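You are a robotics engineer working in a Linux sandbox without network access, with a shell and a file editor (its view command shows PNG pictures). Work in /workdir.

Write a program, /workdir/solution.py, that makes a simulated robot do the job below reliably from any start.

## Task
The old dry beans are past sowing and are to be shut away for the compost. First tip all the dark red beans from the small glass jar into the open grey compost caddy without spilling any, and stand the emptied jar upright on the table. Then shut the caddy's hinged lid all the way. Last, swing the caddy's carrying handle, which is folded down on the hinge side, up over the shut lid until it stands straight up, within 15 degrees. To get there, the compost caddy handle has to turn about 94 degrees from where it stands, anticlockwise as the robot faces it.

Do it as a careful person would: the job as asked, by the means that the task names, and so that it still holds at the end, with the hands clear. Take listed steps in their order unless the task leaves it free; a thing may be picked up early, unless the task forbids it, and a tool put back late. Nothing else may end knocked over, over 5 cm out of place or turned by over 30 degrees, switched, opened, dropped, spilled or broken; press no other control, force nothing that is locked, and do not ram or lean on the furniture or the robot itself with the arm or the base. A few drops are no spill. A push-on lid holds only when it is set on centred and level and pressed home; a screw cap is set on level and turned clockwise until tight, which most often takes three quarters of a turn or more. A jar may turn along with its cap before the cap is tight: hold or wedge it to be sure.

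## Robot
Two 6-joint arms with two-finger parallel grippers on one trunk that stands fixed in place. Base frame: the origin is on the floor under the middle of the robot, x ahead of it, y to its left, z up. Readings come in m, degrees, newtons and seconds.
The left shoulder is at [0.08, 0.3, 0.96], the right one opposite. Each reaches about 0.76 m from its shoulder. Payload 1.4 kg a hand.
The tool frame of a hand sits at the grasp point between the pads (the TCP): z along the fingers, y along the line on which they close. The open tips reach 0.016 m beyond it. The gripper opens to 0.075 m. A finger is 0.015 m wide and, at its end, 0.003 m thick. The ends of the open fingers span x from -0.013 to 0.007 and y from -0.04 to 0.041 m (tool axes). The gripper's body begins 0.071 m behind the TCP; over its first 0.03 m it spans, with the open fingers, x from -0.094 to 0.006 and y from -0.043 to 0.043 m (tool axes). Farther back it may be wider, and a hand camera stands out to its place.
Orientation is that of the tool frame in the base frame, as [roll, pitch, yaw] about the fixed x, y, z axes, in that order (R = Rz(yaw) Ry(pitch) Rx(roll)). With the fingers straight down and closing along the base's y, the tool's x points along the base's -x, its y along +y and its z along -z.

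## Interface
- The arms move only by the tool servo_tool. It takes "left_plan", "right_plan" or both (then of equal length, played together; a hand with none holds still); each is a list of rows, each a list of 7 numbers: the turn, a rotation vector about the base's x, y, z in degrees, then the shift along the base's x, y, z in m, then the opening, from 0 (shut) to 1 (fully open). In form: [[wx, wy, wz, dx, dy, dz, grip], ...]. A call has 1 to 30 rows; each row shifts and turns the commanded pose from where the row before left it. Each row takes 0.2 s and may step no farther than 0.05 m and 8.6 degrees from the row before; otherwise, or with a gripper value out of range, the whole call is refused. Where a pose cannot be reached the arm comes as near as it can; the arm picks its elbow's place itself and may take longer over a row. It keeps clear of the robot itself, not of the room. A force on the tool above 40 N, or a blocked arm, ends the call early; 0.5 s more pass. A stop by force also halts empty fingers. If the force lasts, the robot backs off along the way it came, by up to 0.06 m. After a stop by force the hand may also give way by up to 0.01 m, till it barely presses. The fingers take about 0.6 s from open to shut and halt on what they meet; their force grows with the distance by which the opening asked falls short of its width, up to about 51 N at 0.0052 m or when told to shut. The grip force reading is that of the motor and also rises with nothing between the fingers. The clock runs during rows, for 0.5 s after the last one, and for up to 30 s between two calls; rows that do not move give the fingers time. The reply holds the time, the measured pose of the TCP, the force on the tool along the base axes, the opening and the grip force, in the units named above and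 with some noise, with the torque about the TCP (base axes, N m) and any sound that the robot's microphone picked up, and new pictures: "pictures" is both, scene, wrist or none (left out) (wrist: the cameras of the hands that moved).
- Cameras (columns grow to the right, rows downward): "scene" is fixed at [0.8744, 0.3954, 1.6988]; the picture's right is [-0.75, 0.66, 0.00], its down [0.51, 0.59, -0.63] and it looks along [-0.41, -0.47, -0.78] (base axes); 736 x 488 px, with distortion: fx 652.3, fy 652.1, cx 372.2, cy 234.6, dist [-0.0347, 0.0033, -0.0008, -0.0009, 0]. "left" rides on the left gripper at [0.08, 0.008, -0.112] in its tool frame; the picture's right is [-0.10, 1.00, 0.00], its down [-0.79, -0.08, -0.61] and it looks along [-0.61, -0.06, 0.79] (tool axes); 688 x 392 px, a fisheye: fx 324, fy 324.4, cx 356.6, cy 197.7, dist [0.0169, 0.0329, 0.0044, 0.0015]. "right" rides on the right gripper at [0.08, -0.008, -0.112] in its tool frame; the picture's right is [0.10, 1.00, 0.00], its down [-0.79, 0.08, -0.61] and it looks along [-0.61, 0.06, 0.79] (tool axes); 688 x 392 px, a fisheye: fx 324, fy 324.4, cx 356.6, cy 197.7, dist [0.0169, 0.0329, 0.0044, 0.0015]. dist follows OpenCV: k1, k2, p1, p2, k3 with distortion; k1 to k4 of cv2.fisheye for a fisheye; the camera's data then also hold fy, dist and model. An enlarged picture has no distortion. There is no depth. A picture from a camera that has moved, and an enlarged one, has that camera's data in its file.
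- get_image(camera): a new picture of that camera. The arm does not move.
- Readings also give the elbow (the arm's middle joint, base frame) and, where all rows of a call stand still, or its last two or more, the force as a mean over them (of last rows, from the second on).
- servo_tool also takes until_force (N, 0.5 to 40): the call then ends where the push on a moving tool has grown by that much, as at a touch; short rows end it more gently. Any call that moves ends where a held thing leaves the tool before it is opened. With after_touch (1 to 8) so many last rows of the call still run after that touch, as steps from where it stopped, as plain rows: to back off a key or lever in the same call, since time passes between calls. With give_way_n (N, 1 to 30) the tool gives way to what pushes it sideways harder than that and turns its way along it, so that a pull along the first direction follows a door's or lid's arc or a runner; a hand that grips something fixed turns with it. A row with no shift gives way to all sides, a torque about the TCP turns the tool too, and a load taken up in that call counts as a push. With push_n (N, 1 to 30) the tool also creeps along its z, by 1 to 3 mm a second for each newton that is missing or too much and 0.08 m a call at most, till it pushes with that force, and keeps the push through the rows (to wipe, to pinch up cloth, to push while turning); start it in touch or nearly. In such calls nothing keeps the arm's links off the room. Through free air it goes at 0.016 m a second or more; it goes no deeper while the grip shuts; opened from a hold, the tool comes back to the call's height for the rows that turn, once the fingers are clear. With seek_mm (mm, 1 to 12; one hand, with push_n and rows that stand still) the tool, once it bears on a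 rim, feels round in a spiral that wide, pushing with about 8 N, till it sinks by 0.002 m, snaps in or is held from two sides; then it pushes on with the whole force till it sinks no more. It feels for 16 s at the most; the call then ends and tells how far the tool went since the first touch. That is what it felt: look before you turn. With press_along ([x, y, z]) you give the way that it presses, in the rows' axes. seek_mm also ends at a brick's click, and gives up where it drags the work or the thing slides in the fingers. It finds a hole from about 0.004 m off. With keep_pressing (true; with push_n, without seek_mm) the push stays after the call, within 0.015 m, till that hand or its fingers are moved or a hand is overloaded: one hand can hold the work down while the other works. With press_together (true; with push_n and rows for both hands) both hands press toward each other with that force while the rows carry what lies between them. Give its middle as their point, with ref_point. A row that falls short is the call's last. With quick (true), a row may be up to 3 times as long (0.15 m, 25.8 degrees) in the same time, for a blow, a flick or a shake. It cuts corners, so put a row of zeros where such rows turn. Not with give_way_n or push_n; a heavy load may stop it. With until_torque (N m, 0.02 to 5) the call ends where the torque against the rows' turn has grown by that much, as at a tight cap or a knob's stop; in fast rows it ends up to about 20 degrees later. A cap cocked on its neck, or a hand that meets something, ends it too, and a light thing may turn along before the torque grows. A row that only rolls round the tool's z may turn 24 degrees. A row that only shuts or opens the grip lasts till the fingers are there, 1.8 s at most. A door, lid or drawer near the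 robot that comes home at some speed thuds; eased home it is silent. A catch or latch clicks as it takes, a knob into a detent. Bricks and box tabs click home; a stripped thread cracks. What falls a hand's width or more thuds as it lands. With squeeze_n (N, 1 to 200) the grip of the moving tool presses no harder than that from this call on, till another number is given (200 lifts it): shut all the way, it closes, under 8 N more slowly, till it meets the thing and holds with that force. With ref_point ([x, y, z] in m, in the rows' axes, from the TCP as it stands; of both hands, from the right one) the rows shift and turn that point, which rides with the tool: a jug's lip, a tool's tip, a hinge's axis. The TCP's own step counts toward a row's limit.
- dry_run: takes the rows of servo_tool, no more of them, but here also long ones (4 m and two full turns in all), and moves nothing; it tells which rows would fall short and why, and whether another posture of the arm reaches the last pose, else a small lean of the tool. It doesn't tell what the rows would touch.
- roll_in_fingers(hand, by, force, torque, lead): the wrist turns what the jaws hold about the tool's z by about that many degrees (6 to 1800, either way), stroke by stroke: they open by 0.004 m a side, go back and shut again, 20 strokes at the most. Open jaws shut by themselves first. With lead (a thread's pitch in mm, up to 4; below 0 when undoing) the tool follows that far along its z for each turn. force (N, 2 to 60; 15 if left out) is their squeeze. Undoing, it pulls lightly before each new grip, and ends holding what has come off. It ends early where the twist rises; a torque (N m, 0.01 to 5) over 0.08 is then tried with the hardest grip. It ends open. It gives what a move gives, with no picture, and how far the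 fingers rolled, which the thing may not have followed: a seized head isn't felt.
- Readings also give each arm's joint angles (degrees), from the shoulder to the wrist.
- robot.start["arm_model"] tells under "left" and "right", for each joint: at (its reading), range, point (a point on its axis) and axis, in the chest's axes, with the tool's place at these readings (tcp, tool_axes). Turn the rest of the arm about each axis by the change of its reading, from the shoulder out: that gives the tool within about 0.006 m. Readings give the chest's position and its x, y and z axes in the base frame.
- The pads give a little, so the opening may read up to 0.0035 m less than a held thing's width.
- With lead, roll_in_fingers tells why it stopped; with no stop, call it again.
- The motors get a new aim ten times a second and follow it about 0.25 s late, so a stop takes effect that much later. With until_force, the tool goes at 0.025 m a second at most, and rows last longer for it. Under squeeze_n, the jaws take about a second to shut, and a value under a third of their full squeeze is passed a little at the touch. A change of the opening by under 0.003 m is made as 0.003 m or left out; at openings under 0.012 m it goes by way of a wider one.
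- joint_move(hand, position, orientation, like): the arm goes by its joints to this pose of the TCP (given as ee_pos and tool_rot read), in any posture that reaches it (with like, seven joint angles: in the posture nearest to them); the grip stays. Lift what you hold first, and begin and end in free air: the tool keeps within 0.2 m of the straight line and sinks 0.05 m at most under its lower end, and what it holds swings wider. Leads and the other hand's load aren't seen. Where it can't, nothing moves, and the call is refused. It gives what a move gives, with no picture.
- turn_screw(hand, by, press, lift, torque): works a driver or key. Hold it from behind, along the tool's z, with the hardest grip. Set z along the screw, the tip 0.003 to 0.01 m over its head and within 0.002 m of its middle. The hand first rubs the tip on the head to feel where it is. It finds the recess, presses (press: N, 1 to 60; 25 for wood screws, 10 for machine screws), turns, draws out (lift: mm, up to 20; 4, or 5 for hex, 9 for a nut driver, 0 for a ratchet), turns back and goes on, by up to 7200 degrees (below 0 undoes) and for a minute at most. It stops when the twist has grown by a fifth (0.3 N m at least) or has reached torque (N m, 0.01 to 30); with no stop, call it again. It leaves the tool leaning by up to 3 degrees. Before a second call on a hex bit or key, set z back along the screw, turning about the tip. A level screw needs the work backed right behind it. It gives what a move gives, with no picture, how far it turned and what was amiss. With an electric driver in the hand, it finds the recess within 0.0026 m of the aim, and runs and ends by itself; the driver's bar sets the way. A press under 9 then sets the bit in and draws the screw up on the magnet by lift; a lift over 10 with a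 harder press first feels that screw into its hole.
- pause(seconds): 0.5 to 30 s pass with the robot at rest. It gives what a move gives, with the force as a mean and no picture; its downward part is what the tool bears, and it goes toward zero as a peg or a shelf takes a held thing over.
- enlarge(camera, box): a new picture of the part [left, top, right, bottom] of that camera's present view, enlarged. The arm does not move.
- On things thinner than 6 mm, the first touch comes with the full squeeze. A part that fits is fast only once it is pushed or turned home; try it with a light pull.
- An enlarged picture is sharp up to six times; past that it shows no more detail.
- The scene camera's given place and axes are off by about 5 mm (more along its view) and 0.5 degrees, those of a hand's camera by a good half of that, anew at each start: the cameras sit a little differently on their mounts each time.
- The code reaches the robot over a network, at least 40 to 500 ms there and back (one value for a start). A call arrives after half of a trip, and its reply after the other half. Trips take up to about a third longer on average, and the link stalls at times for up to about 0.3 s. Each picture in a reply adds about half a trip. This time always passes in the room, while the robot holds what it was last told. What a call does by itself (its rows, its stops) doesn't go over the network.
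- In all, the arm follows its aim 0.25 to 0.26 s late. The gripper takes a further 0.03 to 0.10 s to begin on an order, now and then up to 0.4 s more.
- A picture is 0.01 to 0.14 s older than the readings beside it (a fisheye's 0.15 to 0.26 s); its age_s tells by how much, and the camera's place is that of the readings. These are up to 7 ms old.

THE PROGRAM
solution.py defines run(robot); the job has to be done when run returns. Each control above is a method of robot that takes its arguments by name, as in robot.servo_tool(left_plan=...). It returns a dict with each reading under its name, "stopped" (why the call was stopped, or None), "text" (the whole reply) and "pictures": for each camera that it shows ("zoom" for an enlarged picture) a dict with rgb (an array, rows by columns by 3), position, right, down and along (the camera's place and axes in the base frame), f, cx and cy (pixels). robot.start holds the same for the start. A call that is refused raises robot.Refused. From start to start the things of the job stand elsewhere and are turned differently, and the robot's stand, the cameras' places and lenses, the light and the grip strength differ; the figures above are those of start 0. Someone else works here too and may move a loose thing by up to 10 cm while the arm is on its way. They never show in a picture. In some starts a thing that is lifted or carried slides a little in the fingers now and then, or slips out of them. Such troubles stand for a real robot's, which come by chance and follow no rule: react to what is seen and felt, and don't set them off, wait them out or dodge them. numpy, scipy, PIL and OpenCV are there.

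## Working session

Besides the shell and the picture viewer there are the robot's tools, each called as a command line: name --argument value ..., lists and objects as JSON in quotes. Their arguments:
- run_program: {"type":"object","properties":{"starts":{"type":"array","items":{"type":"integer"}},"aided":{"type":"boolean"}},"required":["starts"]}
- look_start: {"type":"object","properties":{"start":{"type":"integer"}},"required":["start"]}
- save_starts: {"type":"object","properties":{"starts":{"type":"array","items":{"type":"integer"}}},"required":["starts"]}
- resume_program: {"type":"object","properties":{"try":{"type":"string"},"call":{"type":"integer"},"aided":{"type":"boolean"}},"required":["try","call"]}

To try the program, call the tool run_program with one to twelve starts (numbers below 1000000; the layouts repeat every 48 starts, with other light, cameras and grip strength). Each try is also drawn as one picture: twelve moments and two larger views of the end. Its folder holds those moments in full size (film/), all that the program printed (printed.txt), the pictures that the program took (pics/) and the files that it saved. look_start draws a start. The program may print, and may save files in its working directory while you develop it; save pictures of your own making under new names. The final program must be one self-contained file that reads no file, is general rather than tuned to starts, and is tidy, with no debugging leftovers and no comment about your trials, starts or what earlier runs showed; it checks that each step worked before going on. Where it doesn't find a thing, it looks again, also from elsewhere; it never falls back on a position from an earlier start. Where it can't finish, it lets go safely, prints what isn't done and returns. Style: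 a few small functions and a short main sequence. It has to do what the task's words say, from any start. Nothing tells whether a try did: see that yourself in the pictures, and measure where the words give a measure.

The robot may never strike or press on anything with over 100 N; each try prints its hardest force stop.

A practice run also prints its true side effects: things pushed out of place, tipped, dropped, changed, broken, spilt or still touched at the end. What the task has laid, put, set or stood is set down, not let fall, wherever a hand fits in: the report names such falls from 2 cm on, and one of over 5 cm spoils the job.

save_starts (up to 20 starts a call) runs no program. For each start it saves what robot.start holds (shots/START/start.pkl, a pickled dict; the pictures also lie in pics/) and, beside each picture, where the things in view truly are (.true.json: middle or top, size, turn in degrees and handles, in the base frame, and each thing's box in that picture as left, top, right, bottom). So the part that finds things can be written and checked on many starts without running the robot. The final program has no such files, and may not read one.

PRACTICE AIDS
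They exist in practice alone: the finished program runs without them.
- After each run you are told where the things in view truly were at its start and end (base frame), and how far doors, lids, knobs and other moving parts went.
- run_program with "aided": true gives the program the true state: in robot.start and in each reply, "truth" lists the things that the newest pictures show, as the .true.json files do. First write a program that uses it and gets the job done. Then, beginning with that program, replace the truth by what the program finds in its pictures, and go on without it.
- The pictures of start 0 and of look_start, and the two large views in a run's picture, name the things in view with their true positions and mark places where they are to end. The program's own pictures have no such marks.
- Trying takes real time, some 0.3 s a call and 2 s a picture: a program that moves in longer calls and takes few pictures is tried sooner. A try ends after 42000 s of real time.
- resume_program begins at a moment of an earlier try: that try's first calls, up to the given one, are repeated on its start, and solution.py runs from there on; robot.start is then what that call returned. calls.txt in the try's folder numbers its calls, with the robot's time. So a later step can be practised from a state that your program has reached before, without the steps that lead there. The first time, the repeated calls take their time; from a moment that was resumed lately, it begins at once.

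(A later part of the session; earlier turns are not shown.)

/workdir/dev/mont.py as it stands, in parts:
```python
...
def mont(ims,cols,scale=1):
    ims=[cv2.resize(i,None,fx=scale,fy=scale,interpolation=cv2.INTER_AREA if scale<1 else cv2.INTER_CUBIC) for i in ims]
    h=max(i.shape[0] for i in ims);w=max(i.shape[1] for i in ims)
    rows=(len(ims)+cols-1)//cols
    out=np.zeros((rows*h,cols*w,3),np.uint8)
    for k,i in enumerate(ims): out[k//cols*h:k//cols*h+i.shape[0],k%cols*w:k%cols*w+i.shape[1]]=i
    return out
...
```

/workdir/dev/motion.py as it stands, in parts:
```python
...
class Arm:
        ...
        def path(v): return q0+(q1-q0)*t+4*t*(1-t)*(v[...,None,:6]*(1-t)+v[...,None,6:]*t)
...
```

View /workdir/dev/v.png

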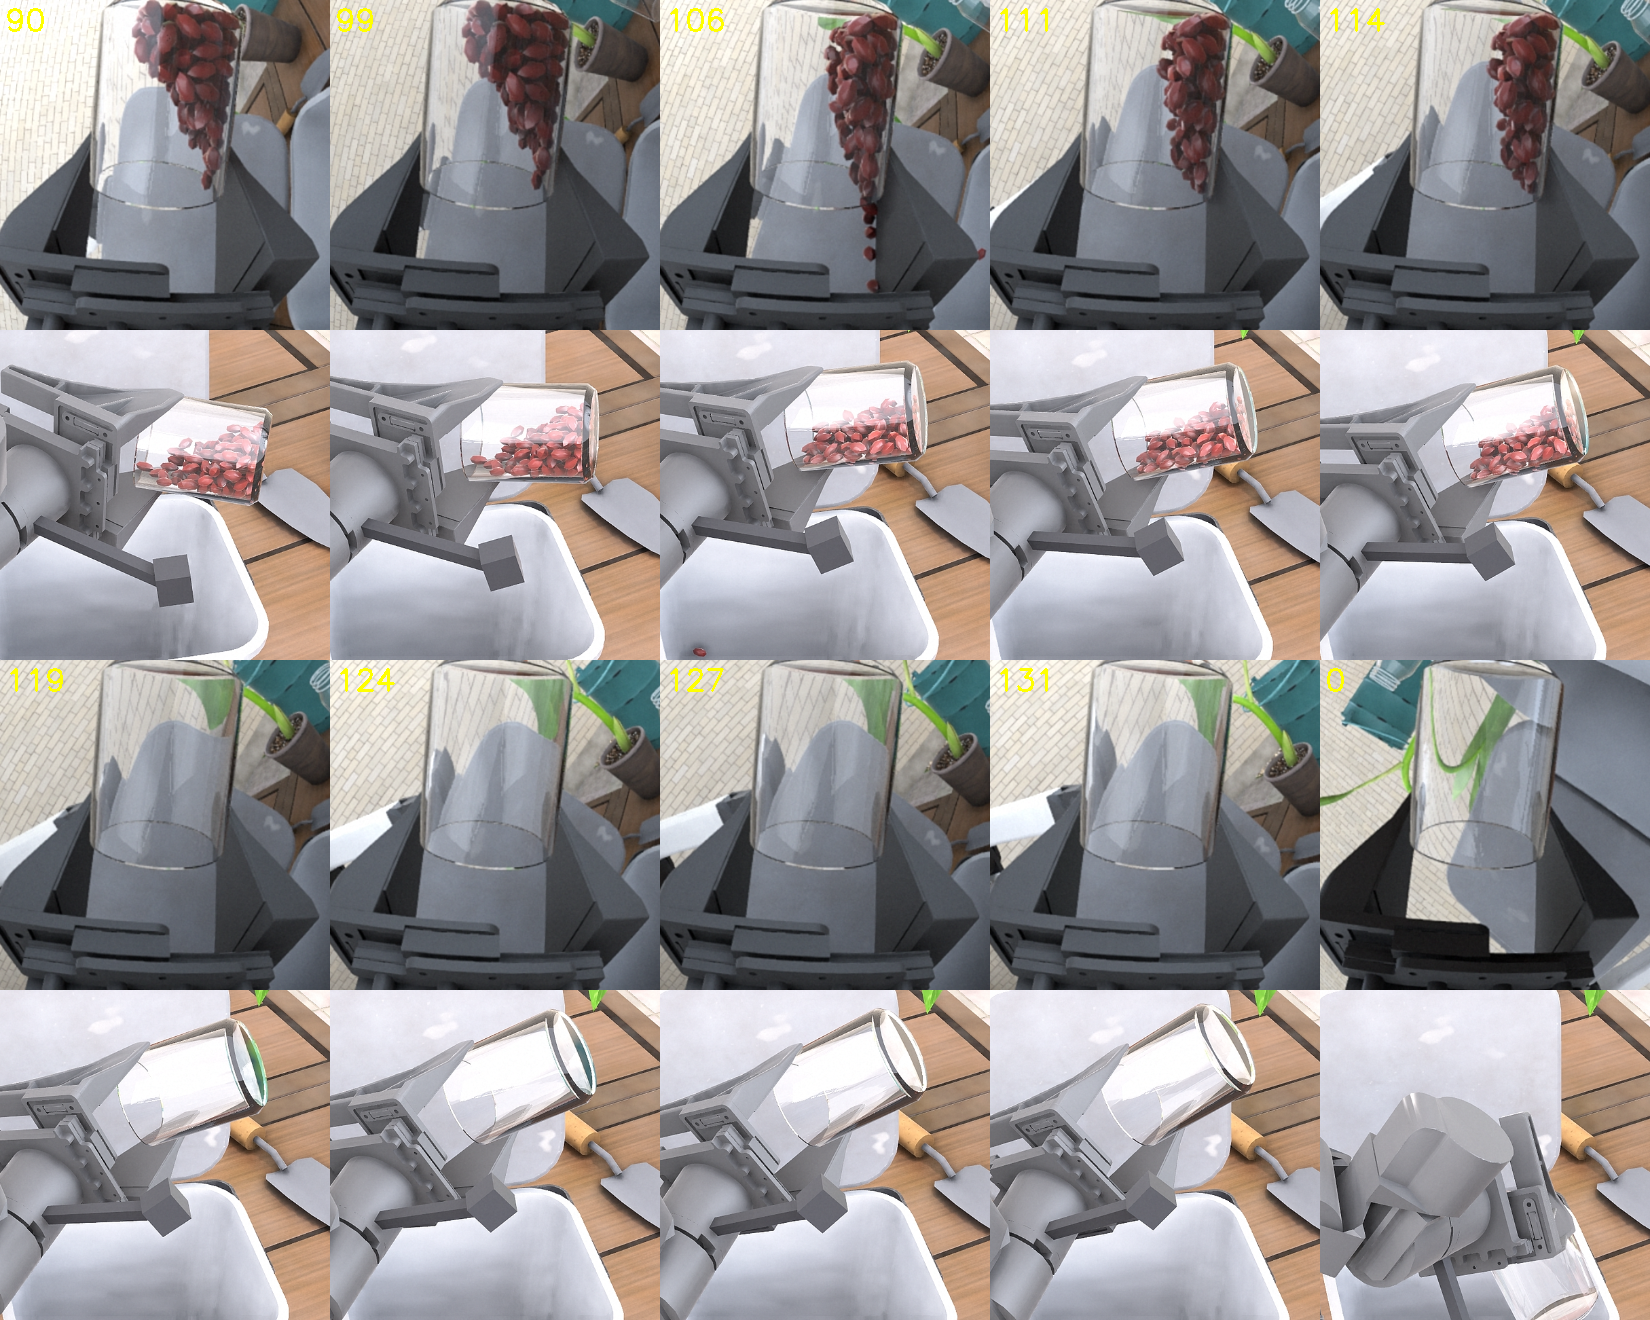

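```bash
cd /workdir; ls; ls dev runs; cat dev/core.py
```

```text
dev
pics
runs
shots
solution.py
start0
dev:
__pycache__
core.py
kin.py
layouts.pkl
lib.py
m0.png
m1.png
mont.py
motion.py
t2.py
t3.py
t4.py
t5.py
t6.py
tab.py
v.png
v1.py
v2.png
v2.py
v3.py

runs:
002_start1
005_start0
006_start8
007_start32
008_start14
008_start15
008_start33
008_start43
009_start41
010_start41
011_start41
012_start41
013_start26
013_start41
014_start26
014_start41
015_start35
import numpy as np
from scipy.spatial.transform import Rotation

X, Y, UP = np.eye(3)
rad, deg = np.radians, np.degrees
RNG = np.random.default_rng(0)
TABLE = 0.74
JAR_R, JAR_H = 0.033, 0.085
RIM, LID_OPEN, HANDLE_DOWN = 0.188, rad(108), rad(-94)
HINGE, PIVOT, HANDLE_R, HANDLE_W = np.array([0.095, 0, 0.189]), np.array([0, 0, 0.16]), 0.127, 0.112
BASE = {"left": np.array([0.06, 0.3, 0.96]), "right": np.array([0.06, -0.3, 0.96])}
OFFSET, UPPER, FORE, LINK, CRANK = 0.02, 0.264, 0.2522, 0.074, rad(13.76)
TCP = np.array([0.044, 0, 0.1663])
LOW, HIGH = rad([-140, -88, 8, -88, -88, -118]), rad([140, 118, 175, 88, 88, 118])
OPEN = 0.075

def dot(a, b):
    return (a * b).sum(-1)
def unit(v):
    return v / np.linalg.norm(v, axis=-1, keepdims=True)
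def frame(position=(0, 0, 0), axes=np.eye(3)):
    position, axes = np.asarray(position, float), np.asarray(axes, float)
    pose = np.zeros(np.broadcast_shapes(position.shape[:-1], axes.shape[:-2]) + (4, 4))
    pose[..., :3, :3], pose[..., :3, 3], pose[..., 3, 3] = axes, position, 1
    return pose
def shift(x=0, y=0, z=0):
    return frame(np.stack(np.broadcast_arrays(x, y, z), -1))
def turn(axis, angle):
    angle = np.asarray(angle, float)[..., None, None]
    k = np.cross(np.eye(3), axis)
    return frame(axes=np.eye(3) + np.sin(angle) * k + (1 - np.cos(angle)) * (k @ k))
def inverse(pose):
    axes = np.swapaxes(pose[..., :3, :3], -1, -2)
    return frame(-(axes @ pose[..., :3, 3:])[..., 0], axes)
def place(pose, points):
    return points @ np.swapaxes(pose[..., :3, :3], -1, -2) + pose[..., None, :3, 3]

LEVEL = frame(axes=np.array([-UP, Y, X]).T)

def chain(hand, q):
    shoulder = frame(BASE[hand]) @ turn(UP, q[..., 0]) @ shift(OFFSET) @ turn(Y, q[..., 1])
    elbow = shoulder @ shift(z=UPPER) @ turn(Y, q[..., 2] - CRANK)
    wrist = elbow @ shift(z=FORE) @ turn(Y, q[..., 3] + CRANK) @ shift(z=LINK)
    return shoulder, elbow, wrist, wrist @ turn(X, -q[..., 4]) @ turn(UP, q[..., 5]) @ frame(TCP)
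def tool_at(hand, q):
    return chain(hand, q)[-1]
def joints_for(hand, pose):
    x, z = pose[..., :3, 0], pose[..., :3, 2]
    w = pose[..., :3, 3] - pose[..., :3, :3] @ TCP - BASE[hand]
    out = unit(w * [1, 1, 0])
    side = np.cross(UP, out)
    pitch = np.arctan2(-z[..., 2], dot(z, out)) + np.pi / 2
    under = np.cos(pitch)[..., None] * out - np.sin(pitch)[..., None] * UP
    r, h = dot(w, out) - OFFSET - LINK * np.sin(pitch), w[..., 2] - LINK * np.cos(pitch)
    bend = np.arccos(np.clip((r * r + h * h - UPPER**2 - FORE**2) / (2 * UPPER * FORE), -1, 1))
    lean = np.arctan2(r, h) - np.arctan2(FORE * np.sin(bend), UPPER + FORE * np.cos(bend))
    q = [np.arctan2(w[..., 1], w[..., 0]), lean, bend + CRANK, pitch - lean - bend - CRANK,
         np.arcsin(np.clip(dot(z, side), -1, 1)), np.arctan2(dot(x, np.cross(z, under)), dot(x, under))]
    return np.stack(q, -1), UPPER + FORE - np.hypot(r, h)

# spheres x,y,z,r
FINGER = np.array([[0, 1, 10, 5], [-8, 2, 4, 5], [1, 3, -4, 6], [-14, 4, -8, 7], [-2, 6, -18, 8], [-22, 7, -22, 9],
                   [-6, 10, -36, 12], [-34, 11, -38, 13], [-10, 15, -58, 18], [-44, 15, -58, 18], [-78, 16, -64, 18]]) / 1e3
PALM = np.array([[x, y, -83, 17] for x in (-8, -44, -80) for y in (-32, 0, 32)]
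                + [[-44, 0, z, 33] for z in (-112, -145, -178)] + [[-82, 0, -110, 20]]
                + [[x, 0, -128, 14] for x in (5, 30, 55)] + [[88, 0, -123, 19]]) / 1e3
WRIST = np.array([[-64, 0, 0, 42], [-10, 0, -72, 48], [-50, 0, -60, 36]]) / 1e3
FOREARM = np.array([[0, 0, 0, 48], [-25, 0, 50, 42], [-22, 0, 100, 38], [-15, 0, 150, 38], [-8, 0, 200, 38]]) / 1e3
UPPERARM = np.array([[0, 0, z, 42] for z in (90, 150, 210)]) / 1e3
TIPS = 16
def balls(hand, q, width, held=None):
    fingers = np.stack([(FINGER + [0, width / 2, 0, 0]) * [1, s, 1, 1] for s in (1, -1)], 1).reshape(-1, 4)
    groups = [np.vstack([fingers, PALM] + ([] if held is None else [held])), WRIST, FOREARM, UPPERARM]
    centres = [place(f, g[:, :3]) for f, g in zip(chain(hand, q)[::-1], groups)]
    return np.concatenate(centres, -2).astype(np.float32), np.vstack(groups)[:, 3].astype(np.float32)

def slab(pose, half, corner=0.0):
    return inverse(pose).astype(np.float32), np.float32(half), np.float32(corner)
def distance(points, solid):
    to_local, half, corner = solid
    d = np.abs(place(to_local, points)) - half
    a, b, up = d[..., 0] + corner, d[..., 1] + corner, d[..., 2]
    flat = np.hypot(np.maximum(a, 0), np.maximum(b, 0)) + np.minimum(np.maximum(a, b), 0) - corner
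    return np.hypot(np.maximum(flat, 0), np.maximum(up, 0)) + np.minimum(np.maximum(flat, up), 0)
def caddy_frame(x, y, yaw):
    return shift(x, y, TABLE) @ turn(UP, yaw)
def lid_frame(caddy, angle):
    return caddy @ frame(HINGE) @ turn(Y, angle)
def handle_frame(caddy, angle):
    return caddy @ frame(PIVOT) @ turn(Y, -angle)
def body_solid(caddy):
    return [slab(caddy @ shift(z=RIM / 2), (0.095, 0.108, RIM / 2), 0.032)]
def lid_solid(caddy, angle):
    return [slab(lid_frame(caddy, angle) @ shift(-0.098, 0, 0.006), (0.098, 0.108, 0.007), 0.032)]
def handle_solid(caddy, angle):
    f = handle_frame(caddy, angle)
    return [slab(f @ shift(z=HANDLE_R), (0.006, HANDLE_W, 0.003))] + [slab(f @ shift(0, s * HANDLE_W, HANDLE_R / 2), (0.006, 0.003, HANDLE_R / 2)) for s in (1, -1)]
def jar_solid(jar):
    return [slab(shift(*jar[:2], TABLE + JAR_H / 2), (JAR_R, JAR_R, JAR_H / 2), JAR_R)]
ROOM = [slab(shift(z=TABLE - 0.5), (3, 3, 0.5)), slab(shift(0.02, 0, 0.86), (0.11, 0.42, 0.04)), slab(shift(0, 0, 1.4), (0.04, 0.04, 0.5), 0.04)]

def gap(hand, q, solids, width, held=None, spared=()):
    centres, radii = balls(hand, q, width, held)
    gaps = [(distance(centres, s) - radii).min(-1) for s in solids]
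    gaps += [(distance(centres[..., TIPS:, :], s) - radii[TIPS:]).min(-1) for s in spared]
    return np.min(gaps, 0)

def search(cost, low, high, count=3000, rounds=8, keep=24):
    low, high = np.array(low, float), np.array(high, float)
    pool = RNG.uniform(low, high, (count, len(low)))
    costs = cost(pool)
    for spread in np.geomspace(0.12, 0.01, rounds):
        best = np.argsort(costs)[:keep]
        fresh = np.repeat(pool[best], 16, 0)
        fresh = np.clip(fresh + RNG.normal(size=fresh.shape) * spread * (high - low), low, high)
        pool, costs = np.vstack([pool[best], fresh]), np.r_[costs[best], cost(fresh)]
    return pool[costs.argmin()], costs.min()
def lack(value, wanted):
    return np.maximum(1 - value / wanted, 0) ** 2
def limit_room(q):
    return np.minimum(q - LOW, HIGH - q).min(-1)
def strain(hand, poses, solids, width, held=None, spared=(), clear=0.03):
    """poses (M,T,4,4)"""
    q, slack = joints_for(hand, poses)
    room = limit_room(q).min(-1); slack = slack.min(-1)
    cost = lack(room, rad(8)) + lack(slack, 0.008) + 5*(np.abs(np.diff(q, axis=-2)).max((-1,-2)) > rad(45))
    ok = (room > 0) & (slack > 0)
    cost = np.where(ok, cost, 50 + np.sqrt(cost))
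    if ok.any():
        cost[ok] += 2 * lack(gap(hand, q[ok], solids, width, held, spared).min(-1), clear)
    return cost
```

```bash
cd /workdir; cat dev/motion.py; cat solution.py; cat dev/lib.py
```

```text
from core import *
np.set_printoptions(precision=4,suppress=True,linewidth=170)
def between(a,b,t):
    w=Rotation.from_matrix(b[:3,:3]@a[:3,:3].T).as_rotvec()
    return frame(a[:3,3]+t*(b-a)[:3,3],Rotation.from_rotvec(w*t).as_matrix()@a[:3,:3])
def step(a,b):
    return np.r_[deg(Rotation.from_matrix(b[:3,:3]@a[:3,:3].T).as_rotvec()),(b-a)[:3,3]]
class Arm:
    def __init__(s,robot,hand):
        s.robot,s.hand,s.reply,s.grip=robot,hand,robot.start,1.0
        s.aim=s.pose
    def read(s,name): return s.reply[f'{s.hand}_{name}']
    @property
    def pose(s): return frame(s.read('ee_pos'),Rotation.from_euler('xyz',s.read('tool_rot'),degrees=True).as_matrix())
    @property
    def q(s): return joints_for(s.hand,s.aim)[0]
    def follow(s,poses,metres=0.035,degrees=7,grip=None,rest=0,**kw):
        if grip is not None: s.grip=grip
        poses=[s.aim]+list(poses)
        L=np.cumsum([0]+[max(np.linalg.norm(d[:3])/degrees,np.linalg.norm(d[3:])/metres,1e-6) for d in map(step,poses,poses[1:])])
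        T=np.interp(np.linspace(0,L[-1],int(np.ceil(L[-1]))+1),L,np.arange(len(L)))
        way=[between(poses[int(t)],poses[min(int(t)+1,len(poses)-1)],t%1) for t in T]
        way+=[way[-1]]*rest
        for i in range(0,len(way)-1,30):
            part=way[i:i+31]
            rows=[[*map(float,d),s.grip] for d in map(step,part,part[1:])]
            s.reply=s.robot.servo_tool(**{s.hand+'_plan':rows},**kw); s.aim=part[-1]
            extra=[l for l in s.reply['text'].split('\n') if not l.startswith(('time_s','left_','right_','chest')) and 'allow a turn' not in l]
            if extra: print('   !',extra)
            if s.reply['stopped'] or 'out of reach' in s.reply['text']:
                print('stopped',s.reply['stopped']); s.aim=s.pose; return False
        return True
    def travel(s,goal,solids,width=OPEN,held=None,up=None,**kw):
        q0,q1=s.q,joints_for(s.hand,goal)[0] if goal.ndim==2 else goal
        t=np.linspace(0,1,21)[:,None]
        def path(v): return q0+(q1-q0)*t+4*t*(1-t)*(v[...,None,:6]*(1-t)+v[...,None,6:]*t)
        def cost(v):
            q=path(v); c=lack(gap(s.hand,q,solids,width,held),0.05).mean(-1)*10+lack(limit_room(q),rad(3)).mean(-1)*3+(v**2).sum(-1)*.3
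            if up is not None: c+=(np.maximum(np.cos(rad(25))-tool_at(s.hand,q)[...,2,:3]@up,0)*10).max(-1)
            return c
        v,c=search(cost,[-1]*12,[1]*12,count=400,rounds=10,keep=8)
        if cost(np.zeros((1,12)))[0]<c: v=v*0
        q=path(v); print('  travel',s.hand,'cost %.2f gap %.3f'%(c,gap(s.hand,q,solids,width,held).min()))
        return s.follow(tool_at(s.hand,q),**kw)
    def err(s): return step(s.aim,s.pose)
def thing(r,name):
    for t in r['truth']:
        if t['name']==name: return t
def true_caddy(r):
    c=thing(r,'compost caddy'); l=thing(r,'compost caddy lid'); d=np.array(l['pivot'][:2])-c['centre'][:2]
    return caddy_frame(*c['centre'][:2],np.arctan2(d[1],d[0]))
PARK={'left':rad([0,-35,75,70,0,0]),'right':rad([0,-35,75,70,0,0])}
import sys; sys.path.insert(0,'/workdir/dev')
import pickle,kin
from lib import zoom_on
from motion import *
from t3 import grip_frame,grasp_path,jar_balls
from t6 import pour_path
def run(robot):
    sc=robot.start['pictures']['scene']; out=[]
    c=true_caddy(robot.start); jar=np.array(thing(robot.start,'jar of bean seeds')['centre'][:2])
    W=ROOM+body_solid(c)+lid_solid(c,LID_OPEN)+handle_solid(c,HANDLE_DOWN)
    A=Arm(robot,'right')
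    v=np.array([np.arctan2(jar[1]+.3,jar[0]-.06),rad(24),.062,.003])
    P=grasp_path(jar,v[None])[0]; grip=grip_frame(*v[1:]); held=jar_balls(grip)
    A.travel(P[0],W+jar_solid(jar)); A.follow(P[1:3],metres=.015,rest=2)
    A.follow([A.aim],grip=0,squeeze_n=40,rest=3)
    if not A.follow([P[3],shift(z=.1)@P[3]],metres=.025): return
    s=np.linspace(0,1,5)
    def cost(v): return strain('right',pour_path('right',c,grip,v,s,rad(128)),W,.066,held,clear=.06)+(v[:,6]**2+v[:,7]**2)*3000+(v[:,4]**2+v[:,5]**2)*20
    u,cost2=min([search(cost,[-1.5,-1.5,lo,lo,.03,.03,-.02,-.025],[1.5,1.5,lo+.1,lo+.1,.13,.13,.02,.025],rounds=12,keep=12) for lo in (rad(88),rad(-94))],key=lambda b:b[1])
    print(cost2,deg(u[:4]),u[4:]); tilt=np.r_[30,60,80,90,98,104,110,114,118,122,126,130]
    Q=pour_path('right',c,grip,u[None],(tilt-65)/63,rad(128))[0]
    if not A.travel(Q[0],W,.066,held,up=grip[2,:3]): return
    b=np.zeros(6)
    for t,p in zip(tilt,Q):
        q=joints_for('right',p)[0]
        A.follow([tool_at('right',np.clip(q+b,LOW+.01,HIGH-.01))],degrees=4,rest=5,pictures='wrist' if t>85 else 'none'); j=thing(A.reply,'jar of bean seeds')
        e=q-kin.q_of('right',A.read('joint angles')); b+=.7*e
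        print(t,deg(e).round(1),j['tilt'],((j['centre']-(p@inverse(grip)@shift(z=.043))[:3,3])*1000).round())
        if t>85: out.append((j['tilt'],A.reply['pictures']['right']['rgb'],zoom_on(robot,'scene',sc,p[:3,3]-[0,0,.06],.12)['rgb']))
    A.follow(Q[::-1]); out.append((0,robot.get_image(camera='right')['pictures']['right']['rgb'],zoom_on(robot,'scene',sc,p[:3,3]-[0,0,.06],.12)['rgb']))
    A.travel(P[3],W,.066,held,up=grip[2,:3]); A.follow([P[2]],metres=.01,rest=2)
    A.follow([A.aim],grip=1,rest=2); A.follow([P[1],P[0]],metres=.02)
    pickle.dump(out,open('out.pkl','wb'))
import numpy as np, pickle, json, cv2
from kin import *
np.set_printoptions(precision=4,suppress=True,linewidth=160)
def unit(v): v=np.asarray(v,float); return v/np.linalg.norm(v,axis=-1,keepdims=True)
def project(pic,P):
    c=(np.asarray(P)-pic['position'])@np.array([pic['right'],pic['down'],pic['along']]).T
    x,y,z=c[...,0],c[...,1],c[...,2]
    if pic.get('model')=='fisheye':
        r=np.hypot(x,y)+1e-12; t=np.arctan2(r,z); k=pic['dist']; s=t*(1+k[0]*t**2+k[1]*t**4+k[2]*t**6+k[3]*t**8)/r; u,v=x*s,y*s
    else:
        u,v=x/z,y/z
        if pic.get('model')=='radial':
            k1,k2,p1,p2,k3=pic['dist']; r2=u*u+v*v; s=1+k1*r2+k2*r2**2+k3*r2**3
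            u,v=u*s+2*p1*u*v+p2*(r2+2*u*u),v*s+p1*(r2+2*v*v)+2*p2*u*v
    return np.stack([pic['cx']+pic['f']*u,pic['cy']+pic.get('fy',pic['f'])*v],-1)
def zoom_on(robot,cam,pic,c,rad):
    uv=project(pic,c); s=pic['f']*rad/np.linalg.norm(c-pic['position'])
    H,W=pic['rgb'].shape[:2]
    return robot.enlarge(camera=cam,box=[int(max(0,uv[0]-s*1.5)),int(max(0,uv[1]-s)),int(min(W,uv[0]+s*1.5)),int(min(H,uv[1]+s))])['pictures']['zoom']
def rpy(R): return Rot.from_matrix(R).as_euler('xyz',degrees=True).tolist()
def jmove(robot,h,q):
    p,R,_=fk(h,q)
    return robot.joint_move(hand=h,position=p.tolist(),orientation=rpy(R),like=[float(x) for x in j_of(h,q)])
def thing(r,name):
    for t in r['truth']:
        if t['name']==name: return t
```

```bash
cd /workdir; cat dev/t3.py dev/t4.py dev/t5.py dev/t6.py
```

```text
import kin, pickle, time
from core import *
np.set_printoptions(precision=3,suppress=True,linewidth=170)
L=pickle.load(open('/workdir/dev/layouts.pkl','rb'))
def grip_frame(pitch,height,depth): return shift(depth,0,height)@turn(Y,pitch)@LEVEL
def grasp_path(jar,v):
    yaw,pitch,height,depth=v.T[...,None]
    g=shift(*jar,TABLE)@turn(UP,yaw)@grip_frame(pitch,height,depth)
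    return shift(z=np.array([0.02,0.005,0,0.03]))@g@shift(z=np.array([-0.08,-0.04,0,0]))
def jar_balls(grip): return np.c_[place(inverse(grip),np.array([[0,0,z] for z in (0.02,0.065)])),[0.04,0.04]]
def pour_path(c,grip,v,tilt):
    a0,a1,s0,s1,h0,h1,dx,dy=v.T[...,None]
    s=(tilt-rad(60))/rad(75)
    jar=c@shift(dx,dy,RIM+h0+(h1-h0)*s)@turn(UP,a0+a1*s)@shift(-0.02)@turn(Y,tilt)@shift(-JAR_R,0,-JAR_H)@turn(UP,s0+s1*s)
    return jar@grip
if __name__=='__main__':
  for s,l in L.items():
    t=time.time(); c=caddy_frame(*l['caddy']); W=ROOM+body_solid(c)+lid_solid(c,LID_OPEN)+handle_solid(c,HANDLE_DOWN)
    v,cost=search(lambda v:strain('right',grasp_path(l['jar'],v),W,OPEN,clear=0.02)+(v[:,1]-rad(25))**2+(30*(v[:,2]-.055))**2*.3+(50*(v[:,3]-.008))**2*.3,[-2.5,rad(10),.04,-.006],[2,rad(50),.072,.015])
    P=grasp_path(l['jar'],v[None])[0]; q,sl=joints_for('right',P)
    grip=grip_frame(*v[1:]); held=jar_balls(grip); tilt=rad(np.linspace(30,135,8))
    def pc(u):
        return strain('right',pour_path(c,grip,u,tilt),W,0.066,held)+(np.maximum(abs(u[:,2]),abs(u[:,2]+u[:,3]))/rad(60))**4*.3+(u[:,4]**2+u[:,5]**2)*20+(u[:,6]**2+u[:,7]**2)*300+.1*(u[:,1]**2+u[:,3]**2)
    u,cost2=search(pc,[-np.pi,-1,-1.3,-.5,.02,.02,-.04,-.04],[np.pi,1,1.3,.5,.14,.14,.04,.04],count=6000,rounds=12)
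    q2,sl2=joints_for('right',pour_path(c,grip,u[None],tilt)[0])
    print(s,'grasp %.2f'%cost,deg(v[:2]).round(),v[2:],'gap %.3f sl %.3f'%(gap('right',q,W,OPEN).min(),sl.min()),'| pour %.2f'%cost2,deg(u[:4]).round(),u[4:],'gap %.3f lim %.0f'%(gap('right',q2,W,.066,held).min(),deg(limit_room(q2).min())),'%.1fs'%(time.time()-t))
from motion import *
import pickle,time
def attitude(yaw,pitch,roll): return turn(UP,yaw)@turn(Y,pitch)@LEVEL@turn(UP,roll)
def bearing(hand,c): d=c[:3,3]-BASE[hand]; return np.arctan2(d[1],d[0])
def lid_path(hand,c,v,angles,lift=0):
    x0,x1,y,a0,a1,p0,p1,r0,r1=v.T[...,None]
    s=1-angles/LID_OPEN
    tip=(lid_frame(c,angles)@shift(-(x0+(x1-x0)*s),y,0.016+lift))[...,:3,3]
    return frame(tip)@attitude(bearing(hand,c)+a0+(a1-a0)*s,p0+(p1-p0)*s,r0+(r1-r0)*s)@shift(z=-0.012)
def plan_lid(hand,c):
    angles=rad(np.linspace(118,0,9)); W=ROOM+body_solid(c)+handle_solid(c,HANDLE_DOWN)
    def cost(v): return strain(hand,lid_path(hand,c,v,angles),W,0,spared=lid_solid(c,angles),clear=0.025)+((v[:,:2]-.16)**2).sum(-1)*100+v[:,2]**2*20+.05*((v[:,3]-v[:,4])**2+(v[:,5]-v[:,6])**2+(v[:,7]-v[:,8])**2)
    return search(cost,[.1,.12,-.08,-1.6,-1.6,-.3,.3,-2,-2],[.17,.175,.08,1.6,1.6,1.3,1.57,2,2],rounds=12)
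def handle_path(hand,c,v,angles,back=0):
    """grip the side arm: closing along the hinge axis"""
    side,flip,r,b0,b1,sk=v.T[...,None]
    s=1-angles/HANDLE_DOWN
    at=(handle_frame(c,angles)@shift(0,np.sign(side)*HANDLE_W,r))[...,:3,3]
    return frame(at,c[:3,:3])@turn(Y,b0+(b1-b0)*s)@turn(UP,sk+np.pi*(flip>0))@turn(Y,np.pi/2)@LEVEL@shift(z=-back)
if __name__=='__main__':
  L=pickle.load(open('/workdir/dev/layouts.pkl','rb'))
  for s,l in L.items():
    c=caddy_frame(*l['caddy']); print(s,round(deg(l['caddy'][2])),*[(h,'%.2f'%plan_lid(h,c)[1]) for h in BASE])
from t4 import *
def strap(u):
    """frame on the handle's strap: x along motion (-x of handle frame), z pointing inward"""
    corner=0.015; half=HANDLE_W-corner; arc=corner*np.pi/2
    a=np.abs(u); s=np.sign(u)
    xi=np.clip((a-half)/corner,0,np.pi/2)
    return shift(0,s*np.minimum(a,half),HANDLE_R-corner)@turn(X,-s*xi)@shift(0,s*np.maximum(a-half-arc,0),corner)@turn(X,np.pi)
def handle_path(c,v,angles,back=0):
    u,flip,g0,g1,k0,k1=v.T[...,None]
    s=1-angles/HANDLE_DOWN
    return handle_frame(c,angles)@strap(u)@turn(Y,g0+(g1-g0)*s)@turn(X,k0+(k1-k0)*s)@turn(UP,np.pi/2*np.sign(flip))@shift(z=-back)
def plan_handle(hand,c):
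    angles=np.linspace(HANDLE_DOWN,0,7); W=ROOM+body_solid(c)+lid_solid(c,0)
    def cost(v):
        P=handle_path(c,v,angles); ap=np.concatenate([P[:,:1]@shift(z=np.array([-.06,-.03,0]))],1)
        return strain(hand,P,W,.012,spared=handle_solid(c,angles),clear=.02)+strain(hand,ap,W,.04,spared=handle_solid(c,HANDLE_DOWN),clear=.02)+strain(hand,P[:,-1:]@shift(z=np.array([0,-.05])),W,.04)+.1*(v[:,2:]**2).sum(-1)+.1*((v[:,2]-v[:,3])**2+(v[:,4]-v[:,5])**2)
    return search(cost,[-.15,-1,-1.7,-1.7,-1.1,-1.1],[.15,1,1.7,1.7,1.1,1.1],rounds=10,count=4000)
if __name__=='__main__':
  L=pickle.load(open('/workdir/dev/layouts.pkl','rb'))
  for s,l in L.items():
    c=caddy_frame(*l['caddy']); R={h:plan_handle(h,c) for h in BASE}; h=min(R,key=lambda h:R[h][1]); v=R[h][0]
    print(s,round(deg(l['caddy'][2])),'%.2f %.2f'%(R['left'][1],R['right'][1]),h[0],'%.3f'%v[0],deg(v[2:]).round().astype(int))
from core import *
from t3 import grip_frame,jar_balls,L
from t4 import bearing
import time,sys
np.set_printoptions(precision=3,suppress=True,linewidth=170)
def pour_path(hand,c,grip,v,s,tmax):
    a0,a1,s0,s1,h0,h1,dx,dy=v.T[...,None]
    mix=lambda a,b:a+(b-a)*s
    sp=mix(s0,s1)
    return c@shift(dx,dy,RIM+mix(h0,h1))@turn(UP,bearing(hand,c)-np.arctan2(c[1,0],c[0,0])+mix(a0,a1)-sp)@shift(-0.02)@turn(Y,mix(rad(65),tmax))@shift(-JAR_R,0,-JAR_H)@turn(UP,sp)@grip
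def go(hand,c,pitch,tmax,smax):
    W=ROOM+body_solid(c)+lid_solid(c,LID_OPEN)+handle_solid(c,HANDLE_DOWN)
    grip=grip_frame(pitch,.06,.003); held=jar_balls(grip); s=np.linspace(0,1,4)
    def cost(v):
        q,sl=joints_for(hand,pour_path(hand,c,grip,v,s,tmax)); bad=np.maximum(rad(4)-limit_room(q).min(-1),0)*2+np.maximum(.008-sl.min(-1),0)*10
        g=np.full(len(v),-.1); i=np.argsort(bad)[:400]; g[i]=gap(hand,q[i],W,.066,held).min(-1)
        return bad-g
    best=[]
    for sg in (1,-1):
        lo,hi=sorted([sg*rad(10),sg*smax])
        best.append(search(cost,[-1.5,-1.5,lo,lo,.03,.03,-.02,-.025],[1.5,1.5,hi,hi,.13,.13,.02,.025],rounds=12,keep=12))
    v,c_=min(best,key=lambda b:b[1]); return -c_*1000
if __name__=='__main__':
  for s in [0,1,2,3,5,8,11,13,14,19,26,27,30,32,35,39,43,44,46,47]:
    c=caddy_frame(*L[s]['caddy'])
    print(s,*['%5.0f'%go(h,c,rad(p),rad(t),rad(sm)) for h,p,t,sm in [('right',22,128,60),('right',22,128,75),('right',22,128,90),('right',22,120,75),('right',30,128,75),('right',10,128,75),('left',22,128,60)]],flush=True)
```

```bash
cd /workdir; ls runs/015_start35 runs/015_start35/film runs/015_start35/pics; cat runs/015_start35/printed.txt; cat dev/v3.py dev/mont.py; cat runs/015_start35/calls.txt | cut -c1-150
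```

```text
runs/015_start35:
calls.txt
film
film.png
out.pkl
pics
printed.txt
solution.py

runs/015_start35/film:
00_0s.png
01_6s.png
02_15s.png
03_21s.png
04_27s.png
05_33s.png
06_45s.png
07_51s.png
08_56s.png
09_62s.png
10_68s.png
11_68s.png

runs/015_start35/pics:
000_left.json
000_left.png
000_right.json
000_right.png
000_scene.json
000_scene.png
012_right.json
012_right.png
014_zoom.json
014_zoom.png
015_right.json
015_right.png
016_zoom.json
016_zoom.png
017_right.json
017_right.png
019_zoom.json
019_zoom.png
020_right.json
020_right.png
021_zoom.json
021_zoom.png
022_right.json
022_right.png
024_zoom.json
024_zoom.png
025_right.json
025_right.png
026_zoom.json
026_zoom.png
027_right.json
027_right.png
029_zoom.json
029_zoom.png
030_right.json
030_right.png
031_zoom.json
031_zoom.png
032_right.json
032_right.png
034_zoom.json
034_zoom.png
036_right.json
036_right.png
038_zoom.json
038_zoom.png
  travel right cost 0.03 gap 0.042
0.523133818393425 [ 55.843  64.817 -89.66  -88.502] [ 0.09   0.128 -0.     0.   ]
  travel right cost 1.24 gap -0.011
30 [ 0.2 -0.1 -0.  -2.5  0.5 -0.9] 28 [ -1.  -5. -18.]
60 [ 0.1 -2.1 -0.2 -2.1 -0.1 -0.2] 56 [  4.  -1. -40.]
80 [-0.1 -0.3 -0.5 -0.2  0.1 -0.4] 79 [  5.   2. -11.]
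90 [-0.   0.   0.   0.1  0.  -0.6] 90 [ 6.  3. -0.]
98 [-0.2  0.6 -0.2  0.2  0.1 -0. ] 99 [3. 3. 9.]
104 [-0.   1.3 -0.   0.2 -0.3 -0.1] 106 [-1.  4. 19.]
110 [-0.1  0.5 -0.  -0.1 -0.3  0.6] 111 [-1.  6. 10.]
114 [-0.2 -0.   0.  -0.1 -0.1 -0. ] 114 [-0.  7.  5.]
118 [-0.1  0.1 -0.2  0.1  0.   0. ] 119 [-1.  5.  7.]
122 [-0.   0.2 -0.4  1.1  0.   0.4] 124 [-3.  5. 12.]
126 [ 0.   0.2 -0.2  0.4  0.1  0. ] 127 [-2.  4. 10.]
130 [-0.1 -0.2  0.3  0.3  0.1 -0.2] 131 [-2.  6.  8.]
  travel right cost 1.58 gap -0.011
import pickle,cv2,sys,glob
from mont import mont
o=pickle.load(open(sorted(glob.glob('../runs/*/out.pkl'))[-1],'rb'))
ims=[]
for t,a,b in o:
    im=mont([cv2.resize(a[:,170:560,::-1],(330,330)),cv2.resize(b[:,125:611,::-1],(330,330))],1); cv2.putText(im,str(t),(5,30),0,1,(0,255,255),2); ims.append(im)
cv2.imwrite('v.png',mont(ims,5))
import pickle,numpy as np,sys,cv2
def mont(ims,cols,scale=1):
    ims=[cv2.resize(i,None,fx=scale,fy=scale,interpolation=cv2.INTER_AREA if scale<1 else cv2.INTER_CUBIC) for i in ims]
    h=max(i.shape[0] for i in ims);w=max(i.shape[1] for i in ims)
    rows=(len(ims)+cols-1)//cols
    out=np.zeros((rows*h,cols*w,3),np.uint8)
    for k,i in enumerate(ims): out[k//cols*h:k//cols*h+i.shape[0],k%cols*w:k%cols*w+i.shape[1]]=i
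    return out
if __name__=='__main__':
    cam=sys.argv[1];ss=list(map(int,sys.argv[3:]))
    ims=[]
    for s in ss:
        im=pickle.load(open(f'shots/{s}/start.pkl','rb'))['pictures'][cam]['rgb'][:,:,::-1].copy()
        cv2.putText(im,str(s),(10,40),0,1.3,(0,0,255),3)
        ims.append(im)
    cv2.imwrite(sys.argv[2],mont(ims,4,0.62))
1 3.5 s servo_tool
2 6.2 s servo_tool
3 8.3 s servo_tool
4 10.4 s servo_tool
5 15.3 s servo_tool
6 17.4 s servo_tool
7 21.1 s servo_tool
8 24.2 s servo_tool
9 26.7 s servo_tool
10 27.3 s enlarge
11 30.0 s servo_tool
12 30.6 s enlarge
13 33.1 s servo_tool
14 33.7 s enlarge
15 36.2 s servo_tool
16 36.8 s enlarge
17 39.1 s servo_tool
18 39.7 s enlarge
19 42.2 s servo_tool
20 42.8 s enlarge
21 45.3 s servo_tool
22 45.9 s enlarge
23 48.1 s servo_tool
24 48.7 s enlarge
25 51.0 s servo_tool
26 51.6 s enlarge
27 55.7 s servo_tool
28 56.1 s get_image
29 56.7 s enlarge
30 62.1 s servo_tool
31 64.2 s servo_tool
32 66.2 s servo_tool
33 68.1 s servo_tool
```

View /workdir/runs/015_start35/film.png

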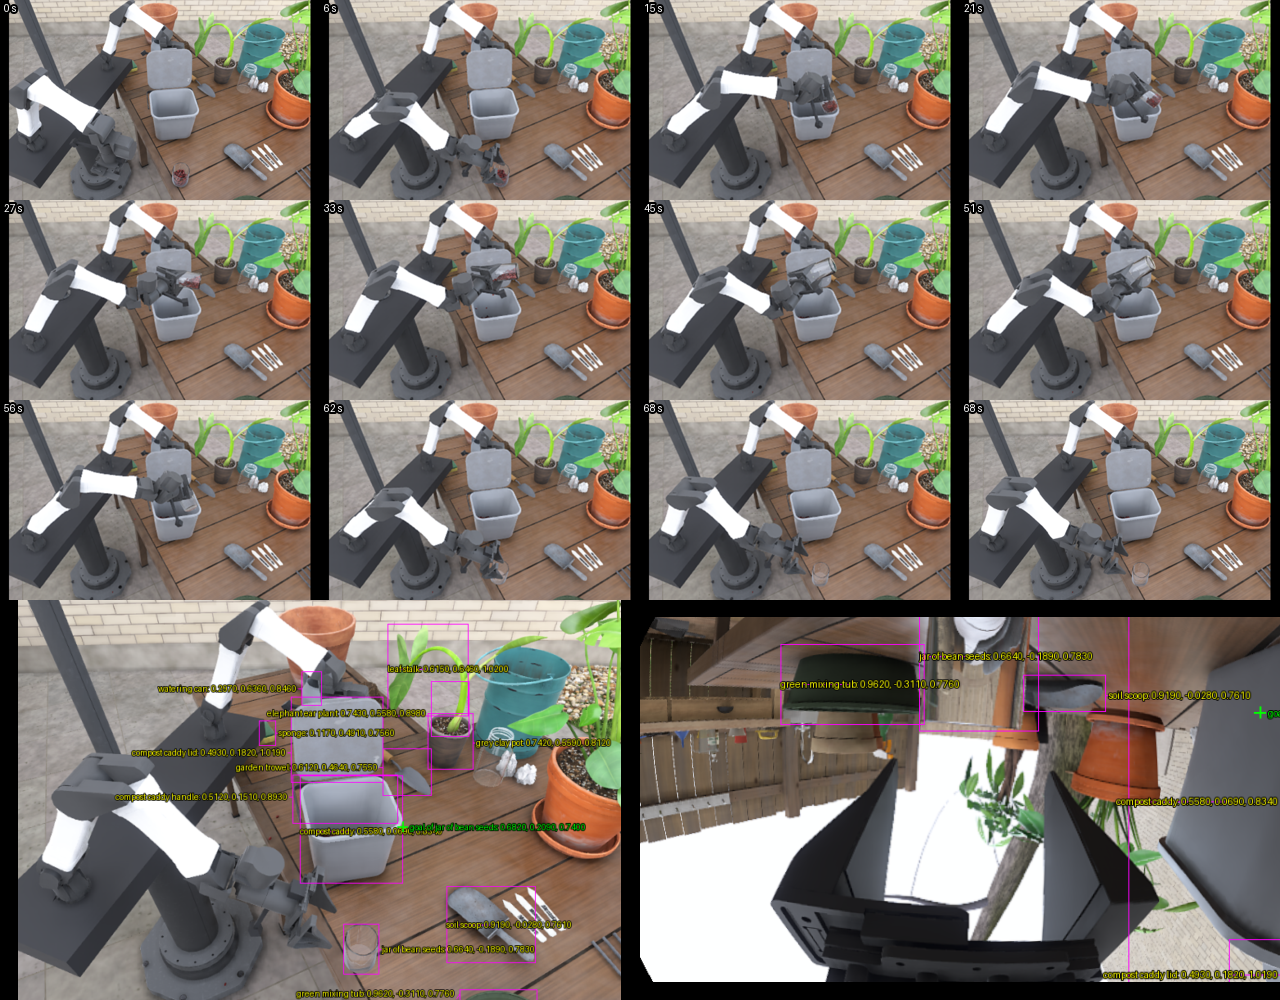

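```bash
cd /workdir; python -c "
import sys; sys.path.insert(0,'dev')
import cv2
from mont import mont
ims=[cv2.imread('runs/015_start35/pics/%03d_zoom.png'%i) for i in (19,21,24,26,29,38)]
cv2.imwrite('dev/v.png',mont(ims,3,0.8))
"
```

```text
(no output)
```

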